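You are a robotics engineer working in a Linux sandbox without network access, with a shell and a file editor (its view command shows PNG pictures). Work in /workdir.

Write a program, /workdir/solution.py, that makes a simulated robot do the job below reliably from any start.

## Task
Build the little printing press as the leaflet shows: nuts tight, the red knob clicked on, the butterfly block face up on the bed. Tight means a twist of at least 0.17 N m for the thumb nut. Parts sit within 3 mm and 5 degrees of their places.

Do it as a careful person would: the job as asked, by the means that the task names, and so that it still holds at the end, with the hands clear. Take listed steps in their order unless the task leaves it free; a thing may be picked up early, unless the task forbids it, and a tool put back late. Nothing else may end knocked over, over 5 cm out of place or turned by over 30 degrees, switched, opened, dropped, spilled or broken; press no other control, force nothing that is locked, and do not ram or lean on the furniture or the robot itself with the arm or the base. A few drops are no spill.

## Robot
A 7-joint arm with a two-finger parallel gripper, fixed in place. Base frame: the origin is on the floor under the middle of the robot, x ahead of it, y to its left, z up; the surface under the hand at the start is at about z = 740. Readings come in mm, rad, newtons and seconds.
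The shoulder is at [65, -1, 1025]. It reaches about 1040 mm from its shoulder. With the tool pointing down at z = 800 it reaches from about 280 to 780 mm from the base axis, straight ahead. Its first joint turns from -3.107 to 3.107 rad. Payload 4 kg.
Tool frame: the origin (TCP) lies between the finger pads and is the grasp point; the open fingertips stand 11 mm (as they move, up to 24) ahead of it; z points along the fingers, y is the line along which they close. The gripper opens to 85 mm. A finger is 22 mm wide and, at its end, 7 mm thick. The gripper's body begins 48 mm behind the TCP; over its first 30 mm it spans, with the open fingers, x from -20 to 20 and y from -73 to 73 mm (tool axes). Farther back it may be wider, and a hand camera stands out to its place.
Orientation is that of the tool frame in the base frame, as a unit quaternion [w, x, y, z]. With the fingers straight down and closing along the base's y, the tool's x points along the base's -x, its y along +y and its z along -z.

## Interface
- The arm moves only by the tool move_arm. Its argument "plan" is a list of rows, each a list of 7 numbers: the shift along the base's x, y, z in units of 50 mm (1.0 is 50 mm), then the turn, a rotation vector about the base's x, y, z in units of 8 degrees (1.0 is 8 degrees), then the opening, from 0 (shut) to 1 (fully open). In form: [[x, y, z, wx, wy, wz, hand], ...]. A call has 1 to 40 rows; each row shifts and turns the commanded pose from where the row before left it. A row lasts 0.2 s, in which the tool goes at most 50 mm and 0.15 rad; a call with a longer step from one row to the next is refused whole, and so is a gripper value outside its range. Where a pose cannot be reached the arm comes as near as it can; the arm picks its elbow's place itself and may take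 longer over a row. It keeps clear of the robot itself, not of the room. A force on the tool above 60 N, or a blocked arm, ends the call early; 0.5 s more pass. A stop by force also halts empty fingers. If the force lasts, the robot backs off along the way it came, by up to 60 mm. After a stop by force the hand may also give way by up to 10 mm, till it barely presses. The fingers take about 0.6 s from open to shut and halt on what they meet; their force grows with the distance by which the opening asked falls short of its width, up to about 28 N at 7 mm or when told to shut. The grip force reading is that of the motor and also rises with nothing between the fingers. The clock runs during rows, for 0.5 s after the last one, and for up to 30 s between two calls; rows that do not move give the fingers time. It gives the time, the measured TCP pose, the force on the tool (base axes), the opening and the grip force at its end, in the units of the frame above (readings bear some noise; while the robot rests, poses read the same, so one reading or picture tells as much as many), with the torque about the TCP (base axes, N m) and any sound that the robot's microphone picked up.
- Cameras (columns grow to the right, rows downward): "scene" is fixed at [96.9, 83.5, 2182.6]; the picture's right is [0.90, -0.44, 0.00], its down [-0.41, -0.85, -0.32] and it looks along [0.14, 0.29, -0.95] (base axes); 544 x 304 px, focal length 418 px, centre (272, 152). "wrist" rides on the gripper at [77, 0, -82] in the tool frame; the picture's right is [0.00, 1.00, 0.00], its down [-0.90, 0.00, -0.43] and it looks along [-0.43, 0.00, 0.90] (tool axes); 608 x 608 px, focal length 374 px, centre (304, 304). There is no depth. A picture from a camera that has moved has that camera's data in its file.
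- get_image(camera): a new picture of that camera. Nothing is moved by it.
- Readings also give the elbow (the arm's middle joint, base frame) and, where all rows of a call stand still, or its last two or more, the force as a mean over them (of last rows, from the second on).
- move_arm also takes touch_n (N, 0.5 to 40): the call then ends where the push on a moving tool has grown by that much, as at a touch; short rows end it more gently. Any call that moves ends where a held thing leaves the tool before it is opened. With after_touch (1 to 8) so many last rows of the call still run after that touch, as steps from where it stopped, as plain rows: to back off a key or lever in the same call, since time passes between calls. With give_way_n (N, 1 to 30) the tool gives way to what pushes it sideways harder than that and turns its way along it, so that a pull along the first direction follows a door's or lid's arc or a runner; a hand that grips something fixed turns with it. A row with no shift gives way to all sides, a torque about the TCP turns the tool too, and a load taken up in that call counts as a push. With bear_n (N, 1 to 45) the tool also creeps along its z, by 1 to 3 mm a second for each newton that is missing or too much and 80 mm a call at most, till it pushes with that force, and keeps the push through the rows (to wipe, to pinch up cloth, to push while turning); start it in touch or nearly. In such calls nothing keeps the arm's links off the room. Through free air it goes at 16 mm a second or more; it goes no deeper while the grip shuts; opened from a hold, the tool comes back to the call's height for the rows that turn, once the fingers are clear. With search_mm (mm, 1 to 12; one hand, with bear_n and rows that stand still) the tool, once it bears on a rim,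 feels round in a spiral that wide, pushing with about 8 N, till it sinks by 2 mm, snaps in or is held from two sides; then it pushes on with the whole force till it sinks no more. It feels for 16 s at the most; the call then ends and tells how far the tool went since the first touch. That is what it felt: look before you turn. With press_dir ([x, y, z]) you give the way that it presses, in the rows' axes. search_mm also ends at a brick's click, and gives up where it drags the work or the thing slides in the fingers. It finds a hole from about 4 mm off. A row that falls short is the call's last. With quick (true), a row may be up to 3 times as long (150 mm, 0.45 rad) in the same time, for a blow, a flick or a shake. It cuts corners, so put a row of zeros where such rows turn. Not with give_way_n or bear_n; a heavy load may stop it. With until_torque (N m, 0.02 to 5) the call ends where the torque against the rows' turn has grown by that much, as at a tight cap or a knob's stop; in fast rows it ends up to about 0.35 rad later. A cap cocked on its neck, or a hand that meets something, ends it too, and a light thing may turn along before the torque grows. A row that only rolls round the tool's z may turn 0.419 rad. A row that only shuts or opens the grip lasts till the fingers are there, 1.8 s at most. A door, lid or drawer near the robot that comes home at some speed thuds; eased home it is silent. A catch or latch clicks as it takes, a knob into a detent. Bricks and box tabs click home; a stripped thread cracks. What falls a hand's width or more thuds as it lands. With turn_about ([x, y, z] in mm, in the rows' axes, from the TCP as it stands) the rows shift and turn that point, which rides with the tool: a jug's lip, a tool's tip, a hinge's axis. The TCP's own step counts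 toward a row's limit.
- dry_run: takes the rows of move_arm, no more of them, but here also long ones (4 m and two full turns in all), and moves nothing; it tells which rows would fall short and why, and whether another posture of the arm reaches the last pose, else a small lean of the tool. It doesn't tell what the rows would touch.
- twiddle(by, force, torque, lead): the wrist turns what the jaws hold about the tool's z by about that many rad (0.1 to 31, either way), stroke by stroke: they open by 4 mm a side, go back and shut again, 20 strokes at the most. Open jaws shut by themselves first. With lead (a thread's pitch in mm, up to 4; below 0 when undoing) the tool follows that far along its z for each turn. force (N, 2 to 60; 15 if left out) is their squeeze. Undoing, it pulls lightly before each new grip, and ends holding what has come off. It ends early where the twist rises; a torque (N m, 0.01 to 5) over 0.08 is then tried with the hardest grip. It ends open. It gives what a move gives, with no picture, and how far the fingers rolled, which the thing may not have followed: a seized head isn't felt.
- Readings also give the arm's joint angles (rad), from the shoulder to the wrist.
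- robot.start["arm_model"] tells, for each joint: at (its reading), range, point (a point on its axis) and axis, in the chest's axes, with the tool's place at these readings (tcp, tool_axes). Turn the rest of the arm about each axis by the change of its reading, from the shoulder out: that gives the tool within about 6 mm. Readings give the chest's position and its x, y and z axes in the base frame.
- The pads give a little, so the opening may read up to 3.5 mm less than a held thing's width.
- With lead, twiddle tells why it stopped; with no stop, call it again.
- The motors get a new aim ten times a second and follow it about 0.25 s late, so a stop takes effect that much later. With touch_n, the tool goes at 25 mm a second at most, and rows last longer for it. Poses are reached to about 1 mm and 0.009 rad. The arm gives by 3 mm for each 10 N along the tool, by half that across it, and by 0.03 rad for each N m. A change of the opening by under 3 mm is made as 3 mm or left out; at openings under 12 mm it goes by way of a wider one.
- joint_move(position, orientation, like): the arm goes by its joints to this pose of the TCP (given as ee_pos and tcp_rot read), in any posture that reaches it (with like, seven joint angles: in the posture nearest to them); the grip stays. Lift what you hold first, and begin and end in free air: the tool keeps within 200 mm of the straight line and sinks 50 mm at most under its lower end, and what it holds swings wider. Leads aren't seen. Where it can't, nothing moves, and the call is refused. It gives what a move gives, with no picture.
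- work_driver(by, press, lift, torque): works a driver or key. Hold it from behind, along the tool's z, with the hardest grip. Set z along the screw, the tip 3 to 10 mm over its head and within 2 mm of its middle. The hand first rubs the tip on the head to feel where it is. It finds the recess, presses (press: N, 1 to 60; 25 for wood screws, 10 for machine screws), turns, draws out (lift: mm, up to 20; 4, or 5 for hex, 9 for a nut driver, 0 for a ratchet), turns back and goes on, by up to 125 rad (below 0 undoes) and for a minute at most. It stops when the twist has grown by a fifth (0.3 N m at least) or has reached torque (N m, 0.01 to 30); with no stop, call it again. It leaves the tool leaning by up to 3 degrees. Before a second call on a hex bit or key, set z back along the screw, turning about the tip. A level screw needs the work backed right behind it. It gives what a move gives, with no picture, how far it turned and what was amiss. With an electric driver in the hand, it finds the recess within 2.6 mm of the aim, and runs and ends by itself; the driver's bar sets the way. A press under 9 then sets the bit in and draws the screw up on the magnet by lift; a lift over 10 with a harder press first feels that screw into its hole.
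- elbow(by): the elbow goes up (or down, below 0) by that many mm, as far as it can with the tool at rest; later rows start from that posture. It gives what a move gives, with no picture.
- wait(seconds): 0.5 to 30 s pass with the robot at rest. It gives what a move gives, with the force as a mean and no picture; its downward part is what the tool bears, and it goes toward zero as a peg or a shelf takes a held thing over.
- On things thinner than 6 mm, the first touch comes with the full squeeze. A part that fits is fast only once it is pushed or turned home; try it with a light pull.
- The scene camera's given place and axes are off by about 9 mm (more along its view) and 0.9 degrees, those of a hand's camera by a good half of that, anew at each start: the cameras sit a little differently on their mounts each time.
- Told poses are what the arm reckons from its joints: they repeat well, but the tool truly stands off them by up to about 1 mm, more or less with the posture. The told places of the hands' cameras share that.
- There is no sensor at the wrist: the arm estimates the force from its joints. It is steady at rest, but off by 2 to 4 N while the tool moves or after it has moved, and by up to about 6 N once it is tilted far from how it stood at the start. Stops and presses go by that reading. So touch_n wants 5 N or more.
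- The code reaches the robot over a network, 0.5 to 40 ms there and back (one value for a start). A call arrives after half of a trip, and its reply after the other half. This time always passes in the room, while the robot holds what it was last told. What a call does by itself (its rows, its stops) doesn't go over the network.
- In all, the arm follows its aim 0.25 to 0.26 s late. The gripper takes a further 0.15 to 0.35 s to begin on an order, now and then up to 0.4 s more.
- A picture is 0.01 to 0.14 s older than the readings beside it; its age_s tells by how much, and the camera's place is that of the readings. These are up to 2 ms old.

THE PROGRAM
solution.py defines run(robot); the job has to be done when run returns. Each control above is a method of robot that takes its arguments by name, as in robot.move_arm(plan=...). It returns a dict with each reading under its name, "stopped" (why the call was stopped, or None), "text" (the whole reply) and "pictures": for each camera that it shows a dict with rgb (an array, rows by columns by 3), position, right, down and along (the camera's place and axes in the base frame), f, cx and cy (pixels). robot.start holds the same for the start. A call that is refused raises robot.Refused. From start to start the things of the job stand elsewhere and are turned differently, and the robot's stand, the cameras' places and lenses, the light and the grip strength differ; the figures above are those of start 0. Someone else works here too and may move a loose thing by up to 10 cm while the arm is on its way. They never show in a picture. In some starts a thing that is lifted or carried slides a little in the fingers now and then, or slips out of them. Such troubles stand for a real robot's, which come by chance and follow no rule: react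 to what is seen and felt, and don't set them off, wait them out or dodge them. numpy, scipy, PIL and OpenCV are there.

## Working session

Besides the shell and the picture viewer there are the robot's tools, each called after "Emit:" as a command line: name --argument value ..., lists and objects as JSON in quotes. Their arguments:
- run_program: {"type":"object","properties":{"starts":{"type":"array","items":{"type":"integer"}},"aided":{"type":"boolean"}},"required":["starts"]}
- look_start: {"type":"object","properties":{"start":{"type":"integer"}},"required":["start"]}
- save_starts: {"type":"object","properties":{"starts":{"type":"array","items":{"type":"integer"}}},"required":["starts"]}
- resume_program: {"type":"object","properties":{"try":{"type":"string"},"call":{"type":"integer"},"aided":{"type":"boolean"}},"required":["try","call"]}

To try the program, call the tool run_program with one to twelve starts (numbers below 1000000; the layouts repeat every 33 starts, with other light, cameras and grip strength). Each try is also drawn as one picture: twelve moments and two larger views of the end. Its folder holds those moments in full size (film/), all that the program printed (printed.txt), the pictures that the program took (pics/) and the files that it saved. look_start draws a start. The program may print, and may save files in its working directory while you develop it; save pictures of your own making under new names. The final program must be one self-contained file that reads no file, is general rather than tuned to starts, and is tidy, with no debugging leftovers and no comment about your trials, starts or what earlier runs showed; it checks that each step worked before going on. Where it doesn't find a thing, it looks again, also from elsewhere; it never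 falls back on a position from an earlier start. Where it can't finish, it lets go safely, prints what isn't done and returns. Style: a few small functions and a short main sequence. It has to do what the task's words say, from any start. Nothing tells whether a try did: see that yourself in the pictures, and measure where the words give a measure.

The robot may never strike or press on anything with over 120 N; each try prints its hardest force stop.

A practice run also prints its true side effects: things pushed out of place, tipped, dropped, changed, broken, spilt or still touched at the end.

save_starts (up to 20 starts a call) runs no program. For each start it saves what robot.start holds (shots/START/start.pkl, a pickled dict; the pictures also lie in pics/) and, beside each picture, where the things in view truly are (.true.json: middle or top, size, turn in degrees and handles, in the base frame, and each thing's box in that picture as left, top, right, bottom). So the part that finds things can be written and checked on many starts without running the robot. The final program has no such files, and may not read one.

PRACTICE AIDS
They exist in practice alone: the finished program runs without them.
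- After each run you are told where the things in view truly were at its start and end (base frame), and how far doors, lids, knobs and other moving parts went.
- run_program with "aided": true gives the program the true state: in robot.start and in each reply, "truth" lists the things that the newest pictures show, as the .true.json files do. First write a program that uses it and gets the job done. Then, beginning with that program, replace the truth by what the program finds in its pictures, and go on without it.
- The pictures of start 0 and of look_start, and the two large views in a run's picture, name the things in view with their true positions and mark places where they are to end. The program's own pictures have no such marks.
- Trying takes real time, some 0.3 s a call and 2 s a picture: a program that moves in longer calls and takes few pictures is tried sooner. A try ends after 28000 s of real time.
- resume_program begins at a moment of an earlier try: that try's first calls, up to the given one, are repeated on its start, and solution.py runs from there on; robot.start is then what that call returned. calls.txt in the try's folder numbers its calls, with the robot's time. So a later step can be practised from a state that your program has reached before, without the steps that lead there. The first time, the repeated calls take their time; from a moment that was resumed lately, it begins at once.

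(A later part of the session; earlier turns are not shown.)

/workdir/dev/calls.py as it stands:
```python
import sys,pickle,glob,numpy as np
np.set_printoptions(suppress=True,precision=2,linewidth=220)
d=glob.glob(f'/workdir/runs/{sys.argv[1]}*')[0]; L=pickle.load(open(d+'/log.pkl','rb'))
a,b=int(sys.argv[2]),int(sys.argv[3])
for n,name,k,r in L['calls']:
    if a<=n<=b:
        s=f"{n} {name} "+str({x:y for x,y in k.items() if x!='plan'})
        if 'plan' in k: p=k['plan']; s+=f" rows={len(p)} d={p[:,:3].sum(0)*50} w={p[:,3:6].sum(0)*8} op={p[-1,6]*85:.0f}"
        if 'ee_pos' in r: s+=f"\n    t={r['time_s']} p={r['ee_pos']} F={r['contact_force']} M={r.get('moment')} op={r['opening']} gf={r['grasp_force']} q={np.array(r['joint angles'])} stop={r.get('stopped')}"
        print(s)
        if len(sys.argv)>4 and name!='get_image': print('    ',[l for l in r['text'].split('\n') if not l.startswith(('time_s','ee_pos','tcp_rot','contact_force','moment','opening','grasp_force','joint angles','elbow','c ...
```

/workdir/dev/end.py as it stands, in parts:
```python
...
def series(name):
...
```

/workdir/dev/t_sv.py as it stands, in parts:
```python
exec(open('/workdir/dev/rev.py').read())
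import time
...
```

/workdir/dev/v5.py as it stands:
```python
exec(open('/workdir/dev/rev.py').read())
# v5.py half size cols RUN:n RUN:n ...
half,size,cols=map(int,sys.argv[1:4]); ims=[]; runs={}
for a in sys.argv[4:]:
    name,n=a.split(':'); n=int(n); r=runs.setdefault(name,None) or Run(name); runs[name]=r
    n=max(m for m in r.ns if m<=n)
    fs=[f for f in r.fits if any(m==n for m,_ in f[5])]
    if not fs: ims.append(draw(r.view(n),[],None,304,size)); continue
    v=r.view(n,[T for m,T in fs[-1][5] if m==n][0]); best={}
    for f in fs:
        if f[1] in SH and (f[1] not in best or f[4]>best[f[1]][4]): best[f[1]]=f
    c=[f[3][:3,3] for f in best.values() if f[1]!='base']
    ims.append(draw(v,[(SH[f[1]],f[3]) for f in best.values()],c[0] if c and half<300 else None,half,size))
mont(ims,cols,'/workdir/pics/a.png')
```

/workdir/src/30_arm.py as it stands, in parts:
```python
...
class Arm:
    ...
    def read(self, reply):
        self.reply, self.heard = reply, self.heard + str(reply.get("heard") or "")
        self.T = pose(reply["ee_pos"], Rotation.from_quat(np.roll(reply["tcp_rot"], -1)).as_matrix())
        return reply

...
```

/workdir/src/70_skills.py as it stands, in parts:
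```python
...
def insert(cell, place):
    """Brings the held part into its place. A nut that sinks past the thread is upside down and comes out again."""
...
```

Emit:
run_program --starts '[264,272,278,282,292,291,273,274,284,281]' --aided true

```text
start 264: the program ran to its end; ended at 1725 s after 590 calls; force stops 0; side effects: none; picture: runs/028_start264/film.png
truly, at the start (base frame, mm): press base middle [291.0, 455.0, 813.0], turned -22.0 degrees; side frame middle [149.0, 655.0, 795.0], turned 103.0 degrees; bearing block middle [97.0, 698.0, 760.0], turned -175.0 degrees; bridge bar middle [170.0, 777.0, 752.0], turned -54.0 degrees; side frame middle [465.0, 420.0, 795.0], turned -39.0 degrees; bearing block middle [534.0, 375.0, 760.0], turned -12.0 degrees; bridge bar middle [319.0, 220.0, 754.0], turned -143.0 degrees; drive roller middle [353.0, 252.0, 774.0], turned -134.0 degrees; top roller middle [10.0, 567.0, 774.0], turned -133.0 degrees; press bed middle [118.0, 501.0, 753.0], turned -41.0 degrees; butterfly printing block middle [580.0, 296.0, 754.0], turned -112.0 degrees; thumb nut middle [9.0, 748.0, 755.0], turned 0.0 degrees; thumb nut middle [-12.0, 516.0, 755.0], turned 43.0 degrees; thumb nut middle [499.0, 301.0, 755.0], turned -177.0 degrees; thumb nut middle [422.0, 354.0, 755.0], turned 92.0 degrees; drive knob middle [454.0, 160.0, 781.0], turned -133.0 degrees
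truly, at the end (base frame, mm): press base middle [291.0, 455.0, 813.0], turned -22.0 degrees; side frame middle [249.0, 472.0, 811.0], turned 158.0 degrees; bearing block middle [250.0, 472.0, 846.0], turned 158.0 degrees; bridge bar middle [332.0, 439.0, 863.0], turned -22.0 degrees; side frame middle [332.0, 438.0, 811.0], turned -22.0 degrees; bearing block middle [333.0, 439.0, 846.0], turned -22.0 degrees; bridge bar middle [250.0, 472.0, 863.0], turned 158.0 degrees; drive roller middle [296.0, 453.0, 790.0], turned -113.0 degrees; top roller middle [290.0, 455.0, 828.0], turned 68.0 degrees; press bed middle [292.0, 456.0, 809.0], turned -22.0 degrees; butterfly printing block middle [271.0, 404.0, 818.0], turned -22.0 degrees; thumb nut middle [323.0, 416.0, 874.0], turned 163.0 degrees; thumb nut middle [259.0, 495.0, 874.0], turned 15.0 degrees; thumb nut middle [342.0, 462.0, 874.0], turned -171.0 degrees; thumb nut middle [241.0, 449.0, 874.0], turned 98.0 degrees; press board middle [258.0, 453.0, 753.0], turned -43.0 degrees
1 troubles

start 272: the program ran to its end; ended at 1677 s after 559 calls; force stops 0; side effects: none; picture: runs/028_start272/film.png
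truly, at the start (base frame, mm): press base middle [471.0, 36.0, 813.0], turned -5.0 degrees; side frame middle [550.0, 171.0, 795.0], turned 75.0 degrees; bearing block middle [284.0, 276.0, 751.0], turned 163.0 degrees; bridge bar middle [644.0, 280.0, 747.0], turned 163.0 degrees; side frame middle [560.0, -184.0, 795.0], turned -21.0 degrees; bearing block middle [483.0, -273.0, 760.0], turned 88.0 degrees; bridge bar middle [526.0, -334.0, 754.0], turned -150.0 degrees; drive roller middle [377.0, -166.0, 774.0], turned 179.0 degrees; top roller middle [376.0, 300.0, 774.0], turned 179.0 degrees; press bed middle [385.0, 190.0, 753.0], turned 89.0 degrees; butterfly printing block middle [474.0, -179.0, 754.0], turned 35.0 degrees; thumb nut middle [462.0, 424.0, 755.0], turned -79.0 degrees; thumb nut middle [600.0, 299.0, 755.0], turned -2.0 degrees; thumb nut middle [532.0, -272.0, 755.0], turned 170.0 degrees; thumb nut middle [582.0, -336.0, 755.0], turned -1.0 degrees; drive knob middle [377.0, -303.0, 781.0], turned 180.0 degrees
truly, at the end (base frame, mm): press base middle [471.0, 36.0, 813.0], turned -5.0 degrees; side frame middle [426.0, 41.0, 811.0], turned -4.0 degrees; bearing block middle [426.0, 40.0, 846.0], turned 176.0 degrees; bridge bar middle [426.0, 39.0, 863.0], turned -5.0 degrees; side frame middle [516.0, 32.0, 811.0], turned -5.0 degrees; bearing block middle [515.0, 32.0, 846.0], turned 175.0 degrees; bridge bar middle [515.0, 32.0, 863.0], turned -5.0 degrees; drive roller middle [477.0, 36.0, 790.0], turned -95.0 degrees; top roller middle [471.0, 36.0, 828.0], turned 85.0 degrees; press bed middle [471.0, 36.0, 809.0], turned 175.0 degrees; butterfly printing block middle [466.0, -19.0, 818.0], turned -5.0 degrees; thumb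 nut middle [429.0, 65.0, 874.0], turned -133.0 degrees; thumb nut middle [424.0, 15.0, 874.0], turned -52.0 degrees; thumb nut middle [517.0, 57.0, 874.0], turned -44.0 degrees; thumb nut middle [513.0, 7.0, 874.0], turned 6.0 degrees; drive knob middle [535.0, 31.0, 790.0], turned -95.0 degrees
1 troubles

start 278: the program ran to its end; ended at 1746 s after 604 calls; force stops 0; side effects: none; picture: runs/028_start278/film.png
truly, at the start (base frame, mm): press base middle [429.0, 489.0, 813.0], turned -43.0 degrees; side frame middle [339.0, 647.0, 795.0], turned -64.0 degrees; bearing block middle [161.0, 520.0, 760.0], turned 138.0 degrees; bridge bar middle [286.0, 791.0, 754.0], turned -34.0 degrees; side frame middle [615.0, 431.0, 795.0], turned -39.0 degrees; bearing block middle [590.0, 464.0, 760.0], turned -38.0 degrees; bridge bar middle [714.0, 252.0, 754.0], turned -38.0 degrees; drive roller middle [500.0, 264.0, 774.0], turned -132.0 degrees; top roller middle [162.0, 584.0, 774.0], turned -134.0 degrees; press bed middle [269.0, 516.0, 753.0], turned -41.0 degrees; butterfly printing block middle [529.0, 397.0, 754.0], turned 6.0 degrees; thumb nut middle [97.0, 647.0, 755.0], turned 36.0 degrees; thumb nut middle [196.0, 758.0, 755.0], turned -144.0 degrees; thumb nut middle [638.0, 263.0, 755.0], turned 132.0 degrees; thumb nut middle [555.0, 104.0, 755.0], turned 83.0 degrees; drive knob middle [600.0, 171.0, 781.0], turned -134.0 degrees
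truly, at the end (base frame, mm): press base middle [429.0, 489.0, 813.0], turned -43.0 degrees; side frame middle [397.0, 520.0, 811.0], turned 136.0 degrees; bearing block middle [461.0, 459.0, 846.0], turned 138.0 degrees; bridge bar middle [397.0, 519.0, 863.0], turned -44.0 degrees; side frame middle [461.0, 458.0, 811.0], turned 137.0 degrees; bearing block middle [397.0, 521.0, 846.0], turned -44.0 degrees; bridge bar middle [461.0, 459.0, 863.0], turned -43.0 degrees; top roller middle [429.0, 490.0, 828.0], turned -134.0 degrees; press bed middle [429.0, 489.0, 809.0], turned -44.0 degrees; butterfly printing block middle [393.0, 450.0, 818.0], turned -44.0 degrees; thumb nut middle [414.0, 538.0, 874.0], turned -14.0 degrees; thumb nut middle [380.0, 502.0, 874.0], turned 177.0 degrees; thumb nut middle [479.0, 477.0, 874.0], turned 141.0 degrees; thumb nut middle [444.0, 440.0, 874.0], turned 93.0 degrees; press board middle [409.0, 467.0, 753.0], turned -43.0 degrees; press leaflet middle [641.0, 672.0, 873.0], turned -39.0 degrees
0 troubles

start 282: the program ran to its end; ended at 1851 s after 644 calls; force stops 0; side effects: none; picture: runs/028_start282/film.png
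truly, at the start (base frame, mm): press base middle [390.0, 446.0, 813.0], turned -45.0 degrees; side frame middle [536.0, 557.0, 760.0], turned 57.0 degrees; bearing block middle [226.0, 638.0, 760.0], turned 94.0 degrees; bridge bar middle [135.0, 764.0, 751.0], turned -175.0 degrees; side frame middle [517.0, 373.0, 795.0], turned -156.0 degrees; bearing block middle [579.0, 258.0, 760.0], turned -84.0 degrees; bridge bar middle [648.0, 256.0, 754.0], turned -20.0 degrees; drive roller middle [454.0, 220.0, 774.0], turned -135.0 degrees; top roller middle [125.0, 549.0, 774.0], turned -135.0 degrees; press bed middle [231.0, 478.0, 753.0], turned -43.0 degrees; butterfly printing block middle [443.0, 304.0, 754.0], turned 133.0 degrees; thumb nut middle [42.0, 564.0, 755.0], turned -82.0 degrees; thumb nut middle [209.0, 780.0, 755.0], turned 106.0 degrees; thumb nut middle [334.0, 203.0, 751.0], turned -40.0 degrees; thumb nut middle [424.0, 138.0, 755.0], turned 165.0 degrees; drive knob middle [552.0, 123.0, 781.0], turned -135.0 degrees
truly, at the end (base frame, mm): press base middle [390.0, 446.0, 813.0], turned -45.0 degrees; side frame middle [421.0, 415.0, 811.0], turned 135.0 degrees; bearing block middle [359.0, 478.0, 846.0], turned 135.0 degrees; bridge bar middle [358.0, 478.0, 863.0], turned 135.0 degrees; side frame middle [358.0, 478.0, 811.0], turned -45.0 degrees; bearing block middle [421.0, 415.0, 846.0], turned -45.0 degrees; bridge bar middle [422.0, 415.0, 863.0], turned -45.0 degrees; drive roller middle [394.0, 442.0, 790.0], turned -135.0 degrees; top roller middle [390.0, 447.0, 828.0], turned -135.0 degrees; press bed middle [390.0, 446.0, 809.0], turned -45.0 degrees; butterfly printing block middle [350.0, 407.0, 818.0], turned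 -45.0 degrees; thumb nut middle [403.0, 397.0, 874.0], turned -160.0 degrees; thumb nut middle [376.0, 495.0, 874.0], turned 87.0 degrees; thumb nut middle [340.0, 460.0, 874.0], turned 178.0 degrees; thumb nut middle [439.0, 432.0, 874.0], turned 180.0 degrees; press board middle [368.0, 425.0, 753.0], turned -45.0 degrees
0 troubles

start 292: the program ran to its end; ended at 1989 s after 738 calls; force stops 0; side effects: none; picture: runs/028_start292/film.png
truly, at the start (base frame, mm): press base middle [284.0, 482.0, 813.0], turned -45.0 degrees; side frame middle [254.0, 661.0, 795.0], turned 10.0 degrees; bearing block middle [190.0, 738.0, 760.0], turned 108.0 degrees; bridge bar middle [152.0, 822.0, 750.0], turned -158.0 degrees; side frame middle [551.0, 213.0, 795.0], turned -27.0 degrees; bearing block middle [437.0, 434.0, 760.0], turned -129.0 degrees; bridge bar middle [619.0, 300.0, 754.0], turned 109.0 degrees; drive roller middle [348.0, 255.0, 774.0], turned -135.0 degrees; top roller middle [19.0, 584.0, 774.0], turned -136.0 degrees; press bed middle [124.0, 513.0, 753.0], turned -43.0 degrees; butterfly printing block middle [389.0, 390.0, 754.0], turned -179.0 degrees; thumb nut middle [18.0, 655.0, 755.0], turned 34.0 degrees; thumb nut middle [106.0, 687.0, 755.0], turned 57.0 degrees; thumb nut middle [514.0, 245.0, 755.0], turned 120.0 degrees; thumb nut middle [519.0, 400.0, 755.0], turned -74.0 degrees; drive knob middle [446.0, 159.0, 781.0], turned -135.0 degrees
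truly, at the end (base frame, mm): press base middle [284.0, 482.0, 813.0], turned -45.0 degrees; side frame middle [252.0, 514.0, 811.0], turned 135.0 degrees; bearing block middle [252.0, 514.0, 846.0], turned -45.0 degrees; bridge bar middle [252.0, 514.0, 863.0], turned 135.0 degrees; side frame middle [315.0, 451.0, 811.0], turned 135.0 degrees; bearing block middle [315.0, 451.0, 846.0], turned 135.0 degrees; bridge bar middle [315.0, 451.0, 863.0], turned 135.0 degrees; drive roller middle [289.0, 477.0, 790.0], turned -135.0 degrees; top roller middle [283.0, 483.0, 828.0], turned -135.0 degrees; press bed middle [283.0, 482.0, 809.0], turned -45.0 degrees; butterfly printing block middle [245.0, 444.0, 818.0], turned -45.0 degrees; thumb nut middle [270.0, 531.0, 874.0], turned -14.0 degrees; thumb nut middle [234.0, 495.0, 874.0], turned 42.0 degrees; thumb nut middle [297.0, 432.0, 874.0], turned 123.0 degrees; thumb nut middle [333.0, 468.0, 874.0], turned -61.0 degrees; drive knob middle [330.0, 436.0, 790.0], turned -135.0 degrees
3 troubles

start 291: the program ran to its end; ended at 1756 s after 632 calls; force stops 0; side effects: none; picture: runs/028_start291/film.png
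truly, at the start (base frame, mm): press base middle [542.0, 239.0, 813.0], turned -46.0 degrees; side frame middle [474.0, 393.0, 795.0], turned -6.0 degrees; bearing block middle [345.0, 430.0, 760.0], turned -102.0 degrees; bridge bar middle [335.0, 611.0, 747.0], turned 143.0 degrees; side frame middle [849.0, 48.0, 795.0], turned -71.0 degrees; bearing block middle [692.0, 145.0, 760.0], turned 113.0 degrees; bridge bar middle [628.0, -138.0, 752.0], turned -117.0 degrees; drive roller middle [604.0, 11.0, 774.0], turned -136.0 degrees; top roller middle [279.0, 345.0, 774.0], turned -136.0 degrees; press bed middle [383.0, 273.0, 753.0], turned -44.0 degrees; butterfly printing block middle [778.0, -53.0, 754.0], turned -32.0 degrees; thumb nut middle [215.0, 435.0, 755.0], turned -149.0 degrees; thumb nut middle [441.0, 504.0, 755.0], turned -90.0 degrees; thumb nut middle [628.0, 143.0, 755.0], turned -97.0 degrees; thumb nut middle [671.0, 42.0, 755.0], turned 73.0 degrees; drive knob middle [700.0, -86.0, 781.0], turned -136.0 degrees
truly, at the end (base frame, mm): press base middle [542.0, 239.0, 813.0], turned -46.0 degrees; side frame middle [511.0, 271.0, 811.0], turned -46.0 degrees; bearing block middle [573.0, 206.0, 846.0], turned -46.0 degrees; bridge bar middle [511.0, 271.0, 863.0], turned -46.0 degrees; side frame middle [573.0, 206.0, 811.0], turned -46.0 degrees; bearing block middle [511.0, 271.0, 846.0], turned 134.0 degrees; bridge bar middle [573.0, 207.0, 863.0], turned -46.0 degrees; top roller middle [542.0, 238.0, 828.0], turned 44.0 degrees; press bed middle [543.0, 239.0, 809.0], turned -46.0 degrees; butterfly printing block middle [504.0, 201.0, 818.0], turned -46.0 degrees; thumb nut middle [555.0, 189.0, 874.0], turned 130.0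 degrees; thumb nut middle [529.0, 288.0, 874.0], turned -138.0 degrees; thumb nut middle [493.0, 253.0, 874.0], turned -83.0 degrees; thumb nut middle [591.0, 224.0, 874.0], turned 86.0 degrees; drive knob middle [587.0, 192.0, 790.0], turned -136.0 degrees; press board middle [521.0, 218.0, 753.0], turned -46.0 degrees
2 troubles

start 273: the program ran to its end; ended at 1568 s after 505 calls; force stops 0; side effects: none; picture: runs/028_start273/film.png
truly, at the start (base frame, mm): press base middle [390.0, 375.0, 813.0], turned -45.0 degrees; side frame middle [375.0, 542.0, 795.0], turned -96.0 degrees; bearing block middle [191.0, 304.0, 760.0], turned 41.0 degrees; bridge bar middle [145.0, 689.0, 753.0], turned 165.0 degrees; side frame middle [528.0, 312.0, 795.0], turned -65.0 degrees; bearing block middle [465.0, 243.0, 760.0], turned -148.0 degrees; bridge bar middle [682.0, 216.0, 754.0], turned 148.0 degrees; drive roller middle [454.0, 149.0, 774.0], turned -135.0 degrees; top roller middle [125.0, 478.0, 774.0], turned -136.0 degrees; press bed middle [242.0, 438.0, 753.0], turned -37.0 degrees; butterfly printing block middle [407.0, 87.0, 754.0], turned 77.0 degrees; thumb nut middle [27.0, 610.0, 746.0], turned 64.0 degrees; thumb nut middle [149.0, 552.0, 755.0], turned 166.0 degrees; thumb nut middle [732.0, 200.0, 755.0], turned 4.0 degrees; thumb nut middle [566.0, 192.0, 755.0], turned 49.0 degrees; drive knob middle [552.0, 53.0, 781.0], turned -135.0 degrees
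truly, at the end (base frame, mm): press base middle [390.0, 375.0, 813.0], turned -45.0 degrees; side frame middle [359.0, 407.0, 811.0], turned -45.0 degrees; bearing block middle [422.0, 345.0, 846.0], turned -45.0 degrees; bridge bar middle [358.0, 407.0, 863.0], turned 135.0 degrees; side frame middle [421.0, 344.0, 811.0], turned 135.0 degrees; bearing block middle [359.0, 407.0, 846.0], turned -45.0 degrees; bridge bar middle [421.0, 344.0, 863.0], turned 135.0 degrees; drive roller middle [395.0, 371.0, 790.0], turned -135.0 degrees; top roller middle [391.0, 376.0, 828.0], turned -135.0 degrees; press bed middle [390.0, 376.0, 809.0], turned -45.0 degrees; butterfly printing block middle [351.0, 337.0, 818.0], turned -45.0 degrees; thumb nut middle [376.0, 424.0, 874.0], turned 14.0 degrees; thumb nut middle [340.0, 389.0, 874.0], turned 118.0 degrees; thumb nut middle [403.0, 326.0, 874.0], turned 12.0 degrees; thumb nut middle [439.0, 361.0, 874.0], turned 62.0 degrees; press board middle [368.0, 354.0, 753.0], turned -45.0 degrees
0 troubles

start 274: the program ran to its end; ended at 2144 s after 777 calls; force stops 0; side effects: none; picture: runs/028_start274/film.png
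truly, at the start (base frame, mm): press base middle [319.0, 446.0, 813.0], turned -45.0 degrees; side frame middle [356.0, 590.0, 795.0], turned -111.0 degrees; bearing block middle [98.0, 578.0, 760.0], turned 107.0 degrees; bridge bar middle [111.0, 709.0, 754.0], turned 163.0 degrees; side frame middle [472.0, 413.0, 795.0], turned 117.0 degrees; bearing block middle [609.0, 271.0, 760.0], turned -95.0 degrees; bridge bar middle [628.0, 225.0, 754.0], turned 144.0 degrees; drive roller middle [384.0, 220.0, 774.0], turned -135.0 degrees; top roller middle [54.0, 549.0, 774.0], turned -135.0 degrees; press bed middle [160.0, 478.0, 753.0], turned -43.0 degrees; butterfly printing block middle [387.0, 329.0, 754.0], turned 39.0 degrees; thumb nut middle [43.0, 745.0, 751.0], turned 47.0 degrees; thumb nut middle [197.0, 727.0, 755.0], turned 78.0 degrees; thumb nut middle [384.0, 128.0, 755.0], turned 9.0 degrees; thumb nut middle [544.0, 260.0, 755.0], turned 170.0 degrees; drive knob middle [481.0, 123.0, 781.0], turned -135.0 degrees
truly, at the end (base frame, mm): press base middle [319.0, 446.0, 813.0], turned -45.0 degrees; side frame middle [288.0, 478.0, 811.0], turned -45.0 degrees; bearing block middle [288.0, 478.0, 846.0], turned 135.0 degrees; bridge bar middle [287.0, 478.0, 863.0], turned 135.0 degrees; side frame middle [351.0, 415.0, 811.0], turned 135.0 degrees; bearing block middle [351.0, 416.0, 846.0], turned 135.0 degrees; bridge bar middle [351.0, 415.0, 863.0], turned -45.0 degrees; drive roller middle [324.0, 442.0, 790.0], turned -135.0 degrees; top roller middle [320.0, 447.0, 828.0], turned -135.0 degrees; press bed middle [318.0, 446.0, 809.0], turned -45.0 degrees; butterfly printing block middle [280.0, 408.0, 818.0], turned -45.0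 degrees; thumb nut middle [305.0, 495.0, 874.0], turned -17.0 degrees; thumb nut middle [270.0, 460.0, 874.0], turned -128.0 degrees; thumb nut middle [333.0, 397.0, 874.0], turned 27.0 degrees; thumb nut middle [368.0, 432.0, 874.0], turned -177.0 degrees; press board middle [298.0, 425.0, 753.0], turned -45.0 degrees
4 troubles

start 284: the program ran to its end; ended at 1981 s after 761 calls; force stops 0; side effects: none; picture: runs/028_start284/film.png
truly, at the start (base frame, mm): press base middle [314.0, 461.0, 813.0], turned -44.0 degrees; side frame middle [245.0, 598.0, 795.0], turned -13.0 degrees; bearing block middle [0.0, 533.0, 760.0], turned 139.0 degrees; bridge bar middle [224.0, 715.0, 754.0], turned -154.0 degrees; side frame middle [468.0, 410.0, 795.0], turned -16.0 degrees; bearing block middle [276.0, 187.0, 750.0], turned -122.0 degrees; bridge bar middle [360.0, 169.0, 754.0], turned 0.0 degrees; drive roller middle [381.0, 235.0, 774.0], turned -135.0 degrees; top roller middle [48.0, 561.0, 774.0], turned -135.0 degrees; press bed middle [154.0, 491.0, 753.0], turned -42.0 degrees; butterfly printing block middle [446.0, 281.0, 754.0], turned 18.0 degrees; thumb nut middle [-16.0, 617.0, 755.0], turned -17.0 degrees; thumb nut middle [80.0, 738.0, 755.0], turned 5.0 degrees; thumb nut middle [506.0, 330.0, 755.0], turned 110.0 degrees; thumb nut middle [501.0, 244.0, 755.0], turned 70.0 degrees; drive knob middle [479.0, 140.0, 781.0], turned -135.0 degrees
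truly, at the end (base frame, mm): press base middle [314.0, 461.0, 813.0], turned -44.0 degrees; side frame middle [282.0, 491.0, 811.0], turned 135.0 degrees; bearing block middle [282.0, 492.0, 846.0], turned 135.0 degrees; bridge bar middle [282.0, 493.0, 863.0], turned -44.0 degrees; side frame middle [345.0, 429.0, 811.0], turned 135.0 degrees; bearing block middle [345.0, 429.0, 846.0], turned -44.0 degrees; bridge bar middle [346.0, 430.0, 863.0], turned -45.0 degrees; drive roller middle [318.0, 456.0, 790.0], turned -134.0 degrees; top roller middle [313.0, 461.0, 828.0], turned -135.0 degrees; press bed middle [314.0, 461.0, 809.0], turned -44.0 degrees; butterfly printing block middle [275.0, 422.0, 818.0], turned -44.0 degrees; thumb nut middle [328.0, 412.0, 874.0], turned -71.0 degrees; thumb nut middle [299.0, 510.0, 874.0], turned 177.0 degrees; thumb nut middle [264.0, 474.0, 874.0], turned 120.0 degrees; thumb nut middle [363.0, 448.0, 874.0], turned 76.0 degrees; press board middle [293.0, 439.0, 753.0], turned -44.0 degrees
5 troubles

start 281: the program ran to its end; ended at 1766 s after 606 calls; force stops 0; side effects: none; picture: runs/028_start281/film.png
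truly, at the start (base frame, mm): press base middle [361.0, 473.0, 813.0], turned -46.0 degrees; side frame middle [275.0, 706.0, 795.0], turned 167.0 degrees; bearing block middle [36.0, 580.0, 760.0], turned 148.0 degrees; bridge bar middle [132.0, 650.0, 754.0], turned 56.0 degrees; side frame middle [514.0, 401.0, 795.0], turned 18.0 degrees; bearing block middle [618.0, 342.0, 760.0], turned -33.0 degrees; bridge bar middle [570.0, 359.0, 754.0], turned 138.0 degrees; drive roller middle [422.0, 245.0, 774.0], turned -136.0 degrees; top roller middle [98.0, 580.0, 774.0], turned -137.0 degrees; press bed middle [202.0, 507.0, 753.0], turned -44.0 degrees; butterfly printing block middle [377.0, 187.0, 754.0], turned -145.0 degrees; thumb nut middle [46.0, 684.0, 755.0], turned 174.0 degrees; thumb nut middle [40.0, 510.0, 751.0], turned 103.0 degrees; thumb nut middle [567.0, 280.0, 755.0], turned 22.0 degrees; thumb nut middle [689.0, 287.0, 755.0], turned 53.0 degrees; drive knob middle [518.0, 148.0, 781.0], turned -136.0 degrees
truly, at the end (base frame, mm): press base middle [361.0, 473.0, 813.0], turned -46.0 degrees; side frame middle [330.0, 505.0, 811.0], turned -46.0 degrees; bearing block middle [331.0, 505.0, 846.0], turned 134.0 degrees; bridge bar middle [331.0, 505.0, 863.0], turned -46.0 degrees; side frame middle [392.0, 441.0, 811.0], turned 134.0 degrees; bearing block middle [393.0, 441.0, 846.0], turned -46.0 degrees; bridge bar middle [391.0, 441.0, 863.0], turned 134.0 degrees; drive roller middle [367.0, 468.0, 790.0], turned -135.0 degrees; top roller middle [362.0, 473.0, 828.0], turned -136.0 degrees; press bed middle [362.0, 473.0, 809.0], turned -46.0 degrees; butterfly printing block middle [322.0, 435.0, 818.0], turned -46.0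 degrees; thumb nut middle [348.0, 522.0, 874.0], turned 125.0 degrees; thumb nut middle [312.0, 488.0, 874.0], turned 70.0 degrees; thumb nut middle [410.0, 458.0, 874.0], turned 35.0 degrees; thumb nut middle [374.0, 424.0, 874.0], turned 62.0 degrees; press board middle [340.0, 452.0, 753.0], turned -46.0 degrees
1 troubles
```

```bash
cd /workdir; cat > dev/sum.py <<'EOF'
"""worst true offsets per run, and troubles"""
import sys,glob,os;sys.path.insert(0,'/workdir/dev')
from end import *
for d in sorted(glob.glob(f'/workdir/runs/{sys.argv[1]}*')):
    name=os.path.basename(d); last={}
    for n,k,i,dd,yaw in series(name): last[k,i]=(dd,yaw)
    w=max(last.items(),key=lambda x:np.linalg.norm(x[1][0])); y=max(((abs(v[1]),k[0]) for k,v in last.items() if 'nut' not in k[0]))
    print(name,len(last),'parts; worst',w[0][0],w[1][0],'yaw',y,'knob',last.get(('drive knob',0),[None])[0],open(d+'/printed.txt').read().strip().replace('\n',' | ')[:100])
    for l in open(d+'/notes.txt'):
        if 'TROUBLE' in l: print('     ',l.strip().replace('; the commanded pose is now the measured one','')[:130])
EOF
python dev/sum.py 028; for s in 264 273 281 292; do grep "twiddle" runs/028_start$s/notes.txt | awk '{printf "%s/%s%s ", $5,$6,($0~/the twist/?"!":"")} END {print ""}'; done; grep -h twiddle runs/028_*/notes.txt | grep -v "the twist\|\] *$" | head
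```

```text
028_start264 15 parts; worst drive roller [-1.6  0.   0. ] yaw (1.0, 'drive roller') knob [-0.4 -0.7  0. ] 1 troubles
      114 t255 TROUBLE bed stopped in row 4: the held thing left the tool
028_start272 15 parts; worst side frame [-0.8  1.1 -0.5] yaw (1.0, 'side frame') knob [-1.2  0.6  0. ] 1 troubles
      293 t551 TROUBLE thumb nut the thumb nut is no longer where it was
028_start273 15 parts; worst bearing block [-0.7  1.4  0. ] yaw (0.0, 'top roller') knob [-1.1  0.7  0. ] 0 troubles
028_start274 15 parts; worst bearing block [-0.7  1.4  0. ] yaw (0.0, 'top roller') knob [-0.3  1.4  0. ] 4 troubles
      206 t390 TROUBLE bearing block stopped in row 4: the held thing left the tool
      241 t459 TROUBLE bearing block stopped in row 1: the held thing left the tool
      280 t545 TROUBLE bearing block stopped in row 8: the held thing left the tool
      312 t609 TROUBLE bearing block the bearing block is no longer where it was
028_start278 15 parts; worst butterfly printing block [0.3 1.9 0. ] yaw (1.0, 'top roller') knob [ 1.1 -0.9  0. ] 0 troubles
028_start281 15 parts; worst drive knob [1.1 1.2 0. ] yaw (1.0, 'drive roller') knob [1.1 1.2 0. ] 1 troubles
      457 t1349 TROUBLE thumb nut stopped in row 4: the held thing left the tool
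028_start282 15 parts; worst drive roller [-1.3 -0.   0. ] yaw (0.0, 'top roller') knob [-1.1  0.7  0. ] 0 troubles
028_start284 15 parts; worst side frame [ 0.  -1.5 -0.5] yaw (1.0, 'top roller') knob [-0.4 -1.1  0. ] 5 troubles
      68 t177 TROUBLE side frame stopped in row 4: the held thing left the tool
      148 t326 TROUBLE bed the base is no longer where it was
      241 t474 TROUBLE bearing block stopped in row 4: the held thing left the tool
      429 t786 TROUBLE bridge bar the fingers missed the bridge bar
      597 t1395 TROUBLE thumb nut stopped in row 1: the held thing left the tool
028_start291 15 parts; worst butterfly printing block [0.9 1.3 0. ] yaw (0.0, 'top roller') knob [-0.3 -0.3  0. ] 2 troubles
      133 t288 TROUBLE bed stopped in row 1: the held thing left the tool
      270 t521 TROUBLE bridge bar the bridge bar is no longer where it was
028_start292 15 parts; worst top roller [-1.4  0.   0. ] yaw (0.0, 'top roller') knob [-0.3 -0.   0. ] 3 troubles
      166 t349 TROUBLE bearing block the fingers missed the bearing block
      232 t468 TROUBLE bearing block stopped in row 1: the held thing left the tool
      269 t537 TROUBLE bearing block stopped in row 4: the held thing left the tool
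0.18/16.232 0.18/16.406 0.18/5.306! 0.3/0.297! 0.18/15.882 0.18/16.406 0.18/5.411! 0.3/0.297! 0.18/16.057 0.18/16.406 0.18/5.411! 0.3/0.698 0.18/0.035! 0.3/0.698 0.18/16.232 0.18/16.406 0.18/4.887! 0.3/0.157! 
0.18/16.232 0.18/16.406 0.18/4.904! 0.3/0.244! 0.18/16.057 0.18/16.406 0.18/5.411! 0.3/0.017! 0.18/16.057 0.18/16.406 0.18/5.411! 0.3/0.017! 0.18/16.232 0.18/16.406 0.18/4.887! 0.3/0.698 0.18/0.035! 0.3/0.157! 
0.18/15.882 0.18/16.406 0.18/5.428! 0.3/0.698 0.18/0.035! 0.3/0.698 0.18/15.882 0.18/16.232 0.18/5.411! 0.3/0.297! 0.18/15.708 0.18/16.232 0.18/5.69! 0.3/0.436! 0.18/16.057 0.18/16.406 0.18/5.411! 0.3/0.297! 
0.18/16.057 0.18/16.406 0.18/4.974! 0.3/0.017! 0.18/15.882 0.18/16.406 0.18/5.411! 0.3/0.436! 0.18/15.882 0.18/16.406 0.18/5.411! 0.3/0.297! 0.18/16.057 0.18/16.581 0.18/5.149! 0.3/0.297! 
```

```bash
cd /workdir && cat > dev/ctx.py <<'EOF'
"""notes before a call, and the true track of a kind"""
import sys,glob,pickle
name,a,b=sys.argv[1],int(sys.argv[2]),int(sys.argv[3]); d=glob.glob(f'/workdir/runs/{name}*')[0]; L=pickle.load(open(d+'/log.pkl','rb'))
for l in L['notes']:
    if a<=int(l.split()[0])<=b and 'likeness' not in l: print(' ',l[:150])
if len(sys.argv)>4:
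    seen=set()
    for n,ts in L['truth']:
        for t in ts or []:
            k=(tuple(t['centre']),t.get('yaw'),t.get('tilt'))
            if sys.argv[4] in t['name'] and k not in seen:
                seen.add(k)
                if a<=n<=b: print('   true',n,*k)
EOF
python dev/ctx.py 028_start284 135 185 'base'; python dev/ctx.py 028_start272 285 322 nut;  python dev/ctx.py 028_start291 262 298 bar | head -12; python dev/ctx.py 028_start284 420 430 bar; python dev/ctx.py 028_start292 158 168 bearing
```

```text
  137 t309 examine bed bed 0.82 413 [-0.1  0.4  0.1] 0
  140 t315 last look 0.43 [-1.8 -0.1 -0.  -0.   0.   0.2]
  148 t326 held  0.47 [-2. -0.  0.] 0.54 [-8.4  0.4  0.1]
  148 t326 base 0.39 [-1.  -1.1 -0. ]
  148 t326 TROUBLE bed the base is no longer where it was
  152 t332 held  0.45 [ 0.9 -0.   0. ] 0.49 [11.6 -2.2 -0.4]
  177 t362 found 15
  181 t383 examine bed bed 0.81 394 [-0.   0.5 -0.1] 1
  184 t389 last look 0.71 [-0.3 -0.5 -0.   0.  -0.   0.1]
  289 t543 examine thumb nut thumb nut 0.81 118 [-0.2  0.4  0.5] 1
  293 t551 last look 0.03 [-2.2  0.2  0.  -0.  -0.   0. ]
  293 t551 TROUBLE thumb nut the thumb nut is no longer where it was
  314 t580 found 15
  321 t597 examine thumb nut thumb nut 0.83 128 [ 0.2 -0.1  1.2] 0
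   true 292 (602.0, -272.0, 755.0) 171.0 0
  266 t510 examine bridge bar bridge bar 0.83 255 [ 0.9 -0.4  1.6] 90
  266 t510 shift bridge bar 72 30 25 35
  270 t521 last look 0.08 [-1.1  1.3  0.  -0.  -0.   0.1]
  270 t521 TROUBLE bridge bar the bridge bar is no longer where it was
  291 t547 found 15
  298 t568 examine bridge bar bridge bar 0.77 219 [0.5 0.7 2.2] 90
  298 t568 shift bridge bar 10 90 5 5
   true 269 (355.0, 660.0, 747.0) 139.0 90
  420 t768 examine bridge bar bridge bar 0.83 247 [-0.9 -0.2  1. ] 6
  420 t768 shift bridge bar 14 0 14 2
  424 t778 last look 0.74 [ 0.5  0.4 -0.  -0.  -0.   0. ]
  427 t783 opening 0.0 False [ 0.4  0.4  1.9  0.  -0.2  0. ]
  429 t786 TROUBLE bridge bar the fingers missed the bridge bar
   true 427 (350.0, 170.0, 754.0) -1.0 1
   true 428 (350.0, 170.0, 754.0) -1.0 0
  161 t341 last look 0.78 [-0.2  0.7  0.   0.   0.  -0.3]
  164 t346 opening 0.0 False [-0.4  0.7 -0.4 -0.1  0.1 -0.1]
  166 t349 TROUBLE bearing block the fingers missed the bearing block
   true 162 (438.0, 430.0, 760.0) -129.0 0
   true 163 (451.0, 369.0, 760.0) -131.0 0
```

```bash
cd /workdir && python dev/ctx.py 028_start274 196 345 bearing; python - <<'EOF'
import sys,glob,os;sys.path.insert(0,'/workdir/dev')
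from end import *
for d in sorted(glob.glob('/workdir/runs/02[3458]*')):
    if not os.path.exists(d+'/log.pkl'): continue
    last={}
    for n,k,i,dd,yaw in series(os.path.basename(d)): last[k]=(dd,yaw)
    if 'butterfly printing block' in last: print(d[-3:],last['butterfly printing block'][0][:2],last['press bed'][0][:2],last['butterfly printing block'][1],end=' ; ')
EOF
```

```text
  197 t374 examine bearing block bearing block 0.74 99 [-0.3 -0.  -0.4] 0
  201 t383 last look 0.79 [-0.3  0.4  0.   0.   0.  -0.2]
  206 t390 TROUBLE bearing block stopped in row 4: the held thing left the tool; the commanded pose is now the measured one
  226 t420 found 15
  233 t445 examine bearing block bearing block 0.68 103 [-0.1  0.5 -1.3] 66
  233 t445 shift bearing block 22 12 10 44
  237 t453 last look 0.66 [ 0.  -0.3  0.   0.   0.   0.1]
  241 t459 TROUBLE bearing block stopped in row 1: the held thing left the tool; the commanded pose is now the measured one
  262 t486 found 15
  269 t519 examine bearing block bearing block 0.66 95 [0.8 0.  0.6] 90
  269 t519 shift bearing block 22 12 20 58
  273 t530 last look 0.64 [ 0.4  1.   0.  -0.  -0.  -0. ]
  280 t545 TROUBLE bearing block stopped in row 8: the held thing left the tool; the commanded pose is now the measured one
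  301 t573 found 15
  308 t600 examine bearing block bearing block 0.7 100 [-0.3  0.3 -0.1] 68
  308 t600 shift bearing block 22 12 15 41
  312 t609 last look 0.05 [ 0.   3.1 -0.  -0.  -0.   0.1]
  312 t609 TROUBLE bearing block the bearing block is no longer where it was
  333 t636 found 15
  340 t667 examine bearing block bearing block 0.67 105 [-0.1 -0.1  0.1] 67
  340 t667 shift bearing block 22 12 15 40
  344 t677 last look 0.73 [ 0.1 -0.3  0.   0.   0.   0.2]
   true 205 (609.0, 271.0, 785.0) -95.0 0
   true 206 (598.0, 257.0, 759.0) -71.0 67
   true 240 (598.0, 257.0, 759.0) -71.0 66
   true 241 (599.0, 253.0, 759.0) -73.0 90
   true 276 (599.0, 253.0, 759.0) -80.0 90
   true 277 (599.0, 254.0, 785.0) -66.0 90
   true 278 (599.0, 253.0, 908.0) -91.0 90
   true 279 (488.0, 320.0, 910.0) 97.0 12
   true 280 (489.0, 303.0, 759.0) 96.0 67
   true 311 (547.0, 300.0, 759.0) 102.0 67
170 [0.8 0.3] [1.3 1.6] 0.0 ; 171 [1.1 0. ] [ 0.4 -2.2] 0.0 ; 172 [0.5 1.1] [-0.7  0.8] 1.0 ; 178 [-0.7  0.6] [-0.  -1.4] -1.0 ; 206 [-0.2 -0.2] [-0.7 -3.1] 0.0 ; 210 [ 0.4 -0.3] [-0.1 -1.4] 0.0 ; 213 [-0.   1.3] [0.  1.4] 0.0 ; 221 [-1.2  0.5] [-0.6 -3.5] 1.0 ; 225 [0.2 0.5] [0. 0.] 0.0 ; 242 [-0.  -0.2] [ 1.4 -0. ] 0.0 ; 252 [-0.3  0.4] [0. 0.] 0.0 ; 256 [-0.9 -0. ] [0. 0.] 0.0 ; 260 [-1.   0.6] [-0.8 -0.6] 0.0 ; 261 [-1.2 -0.4] [ 0.1 -1. ] 0.0 ; 263 [-0.7  0.6] [0.  1.4] -1.0 ; 264 [0.6 0.2] [0.6 1.3] 0.0 ; 272 [-0.2 -0.2] [0. 0.] 0.0 ; 273 [-0.7  0.6] [-0.7  0.7] 0.0 ; 274 [-0.7  0.6] [-0.7 -0.7] 0.0 ; 278 [0.3 1.9] [0. 0.] -1.0 ; 281 [0.2 0.5] [0.7 0.7] 0.0 ; 282 [-0.7 -0.9] [0. 0.] 0.0 ; 284 [-1.  -0.1] [0. 0.] 0.0 ; 291 [0.9 1.3] [0.7 0.7] 0.0 ; 292 [-0.7  0.6] [-0.7 -0.7] 0.0 ; 
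```

```bash
cd /workdir && python dev/calls.py 028_start284 424 428 | cut -c1-200; python dev/ctx.py 028_start284 100 141 'press bed' | grep true;python dev/ctx.py 028_start284 300 470 'bridge bar' | grep "bar\|true"; OMP_NUM_THREADS=1 python dev/v5.py 150 400 4 028_start284:140 028_start284:417 028_start284:420 028_start284:424; python - <<'EOF'
import glob,numpy as np,collections
R=collections.defaultdict(list)
for f in glob.glob('/workdir/runs/02[58]*/notes.txt'):
    if '239' in f or '245' in f: continue
    q=None
    for l in open(f):
        w=l.split()
        if 'examine' in w:
            i=next(i for i,x in enumerate(w) if x.startswith('0.')); q=float(w[i]); k=w[i-1]+str(i)
        if 'last look' in l and q: R[k].append((round(float(w[4])/q,2),float(w[4]))); q=None
for k,v in R.items(): print(k,len(v),sorted(v)[:7])
EOF
```

```text
424 get_image {'camera': 'wrist'}
425 move_arm {} rows=1 d=[-0.25  0.3  -2.73] w=[0.01 0.03 0.02] op=28
    t=779.0 p=[373.6, 168.5, 819.6] F=[-2.0, -1.1, 0.4] M=[0.16, -0.18, 0.01] op=28.3 gf=0.0 q=[ 0.51  0.59  0.14  1.92 -0.22  0.87  1.35] stop=None
426 move_arm {'touch_n': 8} rows=2 d=[-10.04  -0.05 -40.78] w=[0. 0. 0.] op=28
    t=781.1 p=[363.0, 168.7, 778.9] F=[-2.3, -0.7, 1.1] M=[0.02, -0.32, -0.05] op=28.3 gf=0.0 q=[ 0.52  0.67  0.14  1.97 -0.26  0.74  1.39] stop=None
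427 move_arm {} rows=3 d=[0. 0. 0.] w=[0. 0. 0.] op=0
    t=783.0 p=[364.0, 169.0, 780.7] F=[-0.6, 1.4, 5.8] M=[-0.24, -0.11, 0.07] op=0.0 gf=31.0 q=[ 0.52  0.67  0.14  1.97 -0.26  0.75  1.39] stop=None
428 move_arm {} rows=3 d=[0. 0. 0.] w=[0. 0. 0.] op=28
    t=785.2 p=[363.9, 168.9, 780.9] F=[-0.6, 1.2, 0.1] M=[-0.2, -0.06, 0.11] op=28.0 gf=0.0 q=[ 0.52  0.67  0.14  1.97 -0.26  0.75  1.39] stop=None
   true 139 (188.0, 531.0, 753.0) -42.0 0
  372 t689 examine bridge bar bridge bar 0.82 317 [-0.   0.1  0.6] 3
  372 t689 shift bridge bar 14 0 5 5
  396 t732 examine bridge bar bridge bar 0.88 318 [0.1 0.4 0.6] 0
  409 t752 insert bridge bar 0 -0.9 [-0.1 -0.1 -0.9  0.1  0.1  0.1] [-1.8, -1.7, 1.1] 
  413 t757 SEATED bridge bar [-0.3  0.   0.1  0.8 -1.   0.3] 0.8 1.0
  420 t768 examine bridge bar bridge bar 0.83 247 [-0.9 -0.2  1. ] 6
  420 t768 shift bridge bar 14 0 14 2
  429 t786 TROUBLE bridge bar the fingers missed the bridge bar
  457 t836 examine bridge bar bridge bar 0.84 254 [-0.2 -0.2  0. ] 1
  470 t856 insert bridge bar 0 7.3 [ 0.4 -0.5  7.3  0.3  0.   0.1] [-0.7, -1.2, 3.0] 
   true 379 (224.0, 715.0, 754.0) -154.0 1
   true 380 (224.0, 715.0, 779.0) -154.0 1
   true 381 (219.0, 697.0, 902.0) -154.0 1
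   true 382 (152.0, 513.0, 903.0) -10.0 1
   true 383 (153.0, 512.0, 794.0) -10.0 1
   true 385 (152.0, 513.0, 783.0) -10.0 0
   true 386 (152.0, 513.0, 754.0) -10.0 0
   true 404 (152.0, 514.0, 779.0) -10.0 0
   true 405 (152.0, 513.0, 903.0) -10.0 0
   true 406 (282.0, 493.0, 903.0) -44.0 0
   true 408 (282.0, 492.0, 888.0) -44.0 0
   true 409 (282.0, 493.0, 863.0) -44.0 0
   true 427 (350.0, 170.0, 754.0) -1.0 1
   true 428 (350.0, 170.0, 754.0) -1.0 0
   true 464 (350.0, 170.0, 754.0) 0.0 0
   true 465 (349.0, 170.0, 779.0) 0.0 0
   true 466 (349.0, 169.0, 902.0) 0.0 0
   true 467 (345.0, 430.0, 903.0) -45.0 0
   true 469 (346.0, 430.0, 888.0) -44.0 0
   true 470 (346.0, 430.0, 871.0) -44.0 0
frame7 46 [(0.78, 0.53), (0.8, 0.59), (0.86, 0.65), (0.88, 0.74), (0.89, 0.75), (0.91, 0.73), (0.91, 0.75)]
roller7 36 [(0.68, 0.5), (0.69, 0.49), (0.74, 0.51), (0.74, 0.52), (0.75, 0.58), (0.76, 0.56), (0.76, 0.6)]
bed5 21 [(0.52, 0.43), (0.71, 0.55), (0.79, 0.69), (0.8, 0.65), (0.81, 0.71), (0.84, 0.67), (0.85, 0.72)]
block7 77 [(0.07, 0.05), (0.68, 0.48), (0.77, 0.51), (0.81, 0.52), (0.84, 0.61), (0.87, 0.7), (0.89, 0.59)]
bar7 54 [(0.1, 0.08), (0.78, 0.66), (0.8, 0.66), (0.88, 0.73), (0.89, 0.74), (0.92, 0.72), (0.92, 0.82)]
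nut7 100 [(0.04, 0.03), (0.04, 0.03), (0.78, 0.67), (0.79, 0.52), (0.83, 0.71), (0.84, 0.68), (0.87, 0.69)]
knob5 16 [(0.87, 0.58), (0.87, 0.58), (0.87, 0.59), (0.9, 0.55), (0.9, 0.57), (0.91, 0.64), (0.94, 0.6)]
```

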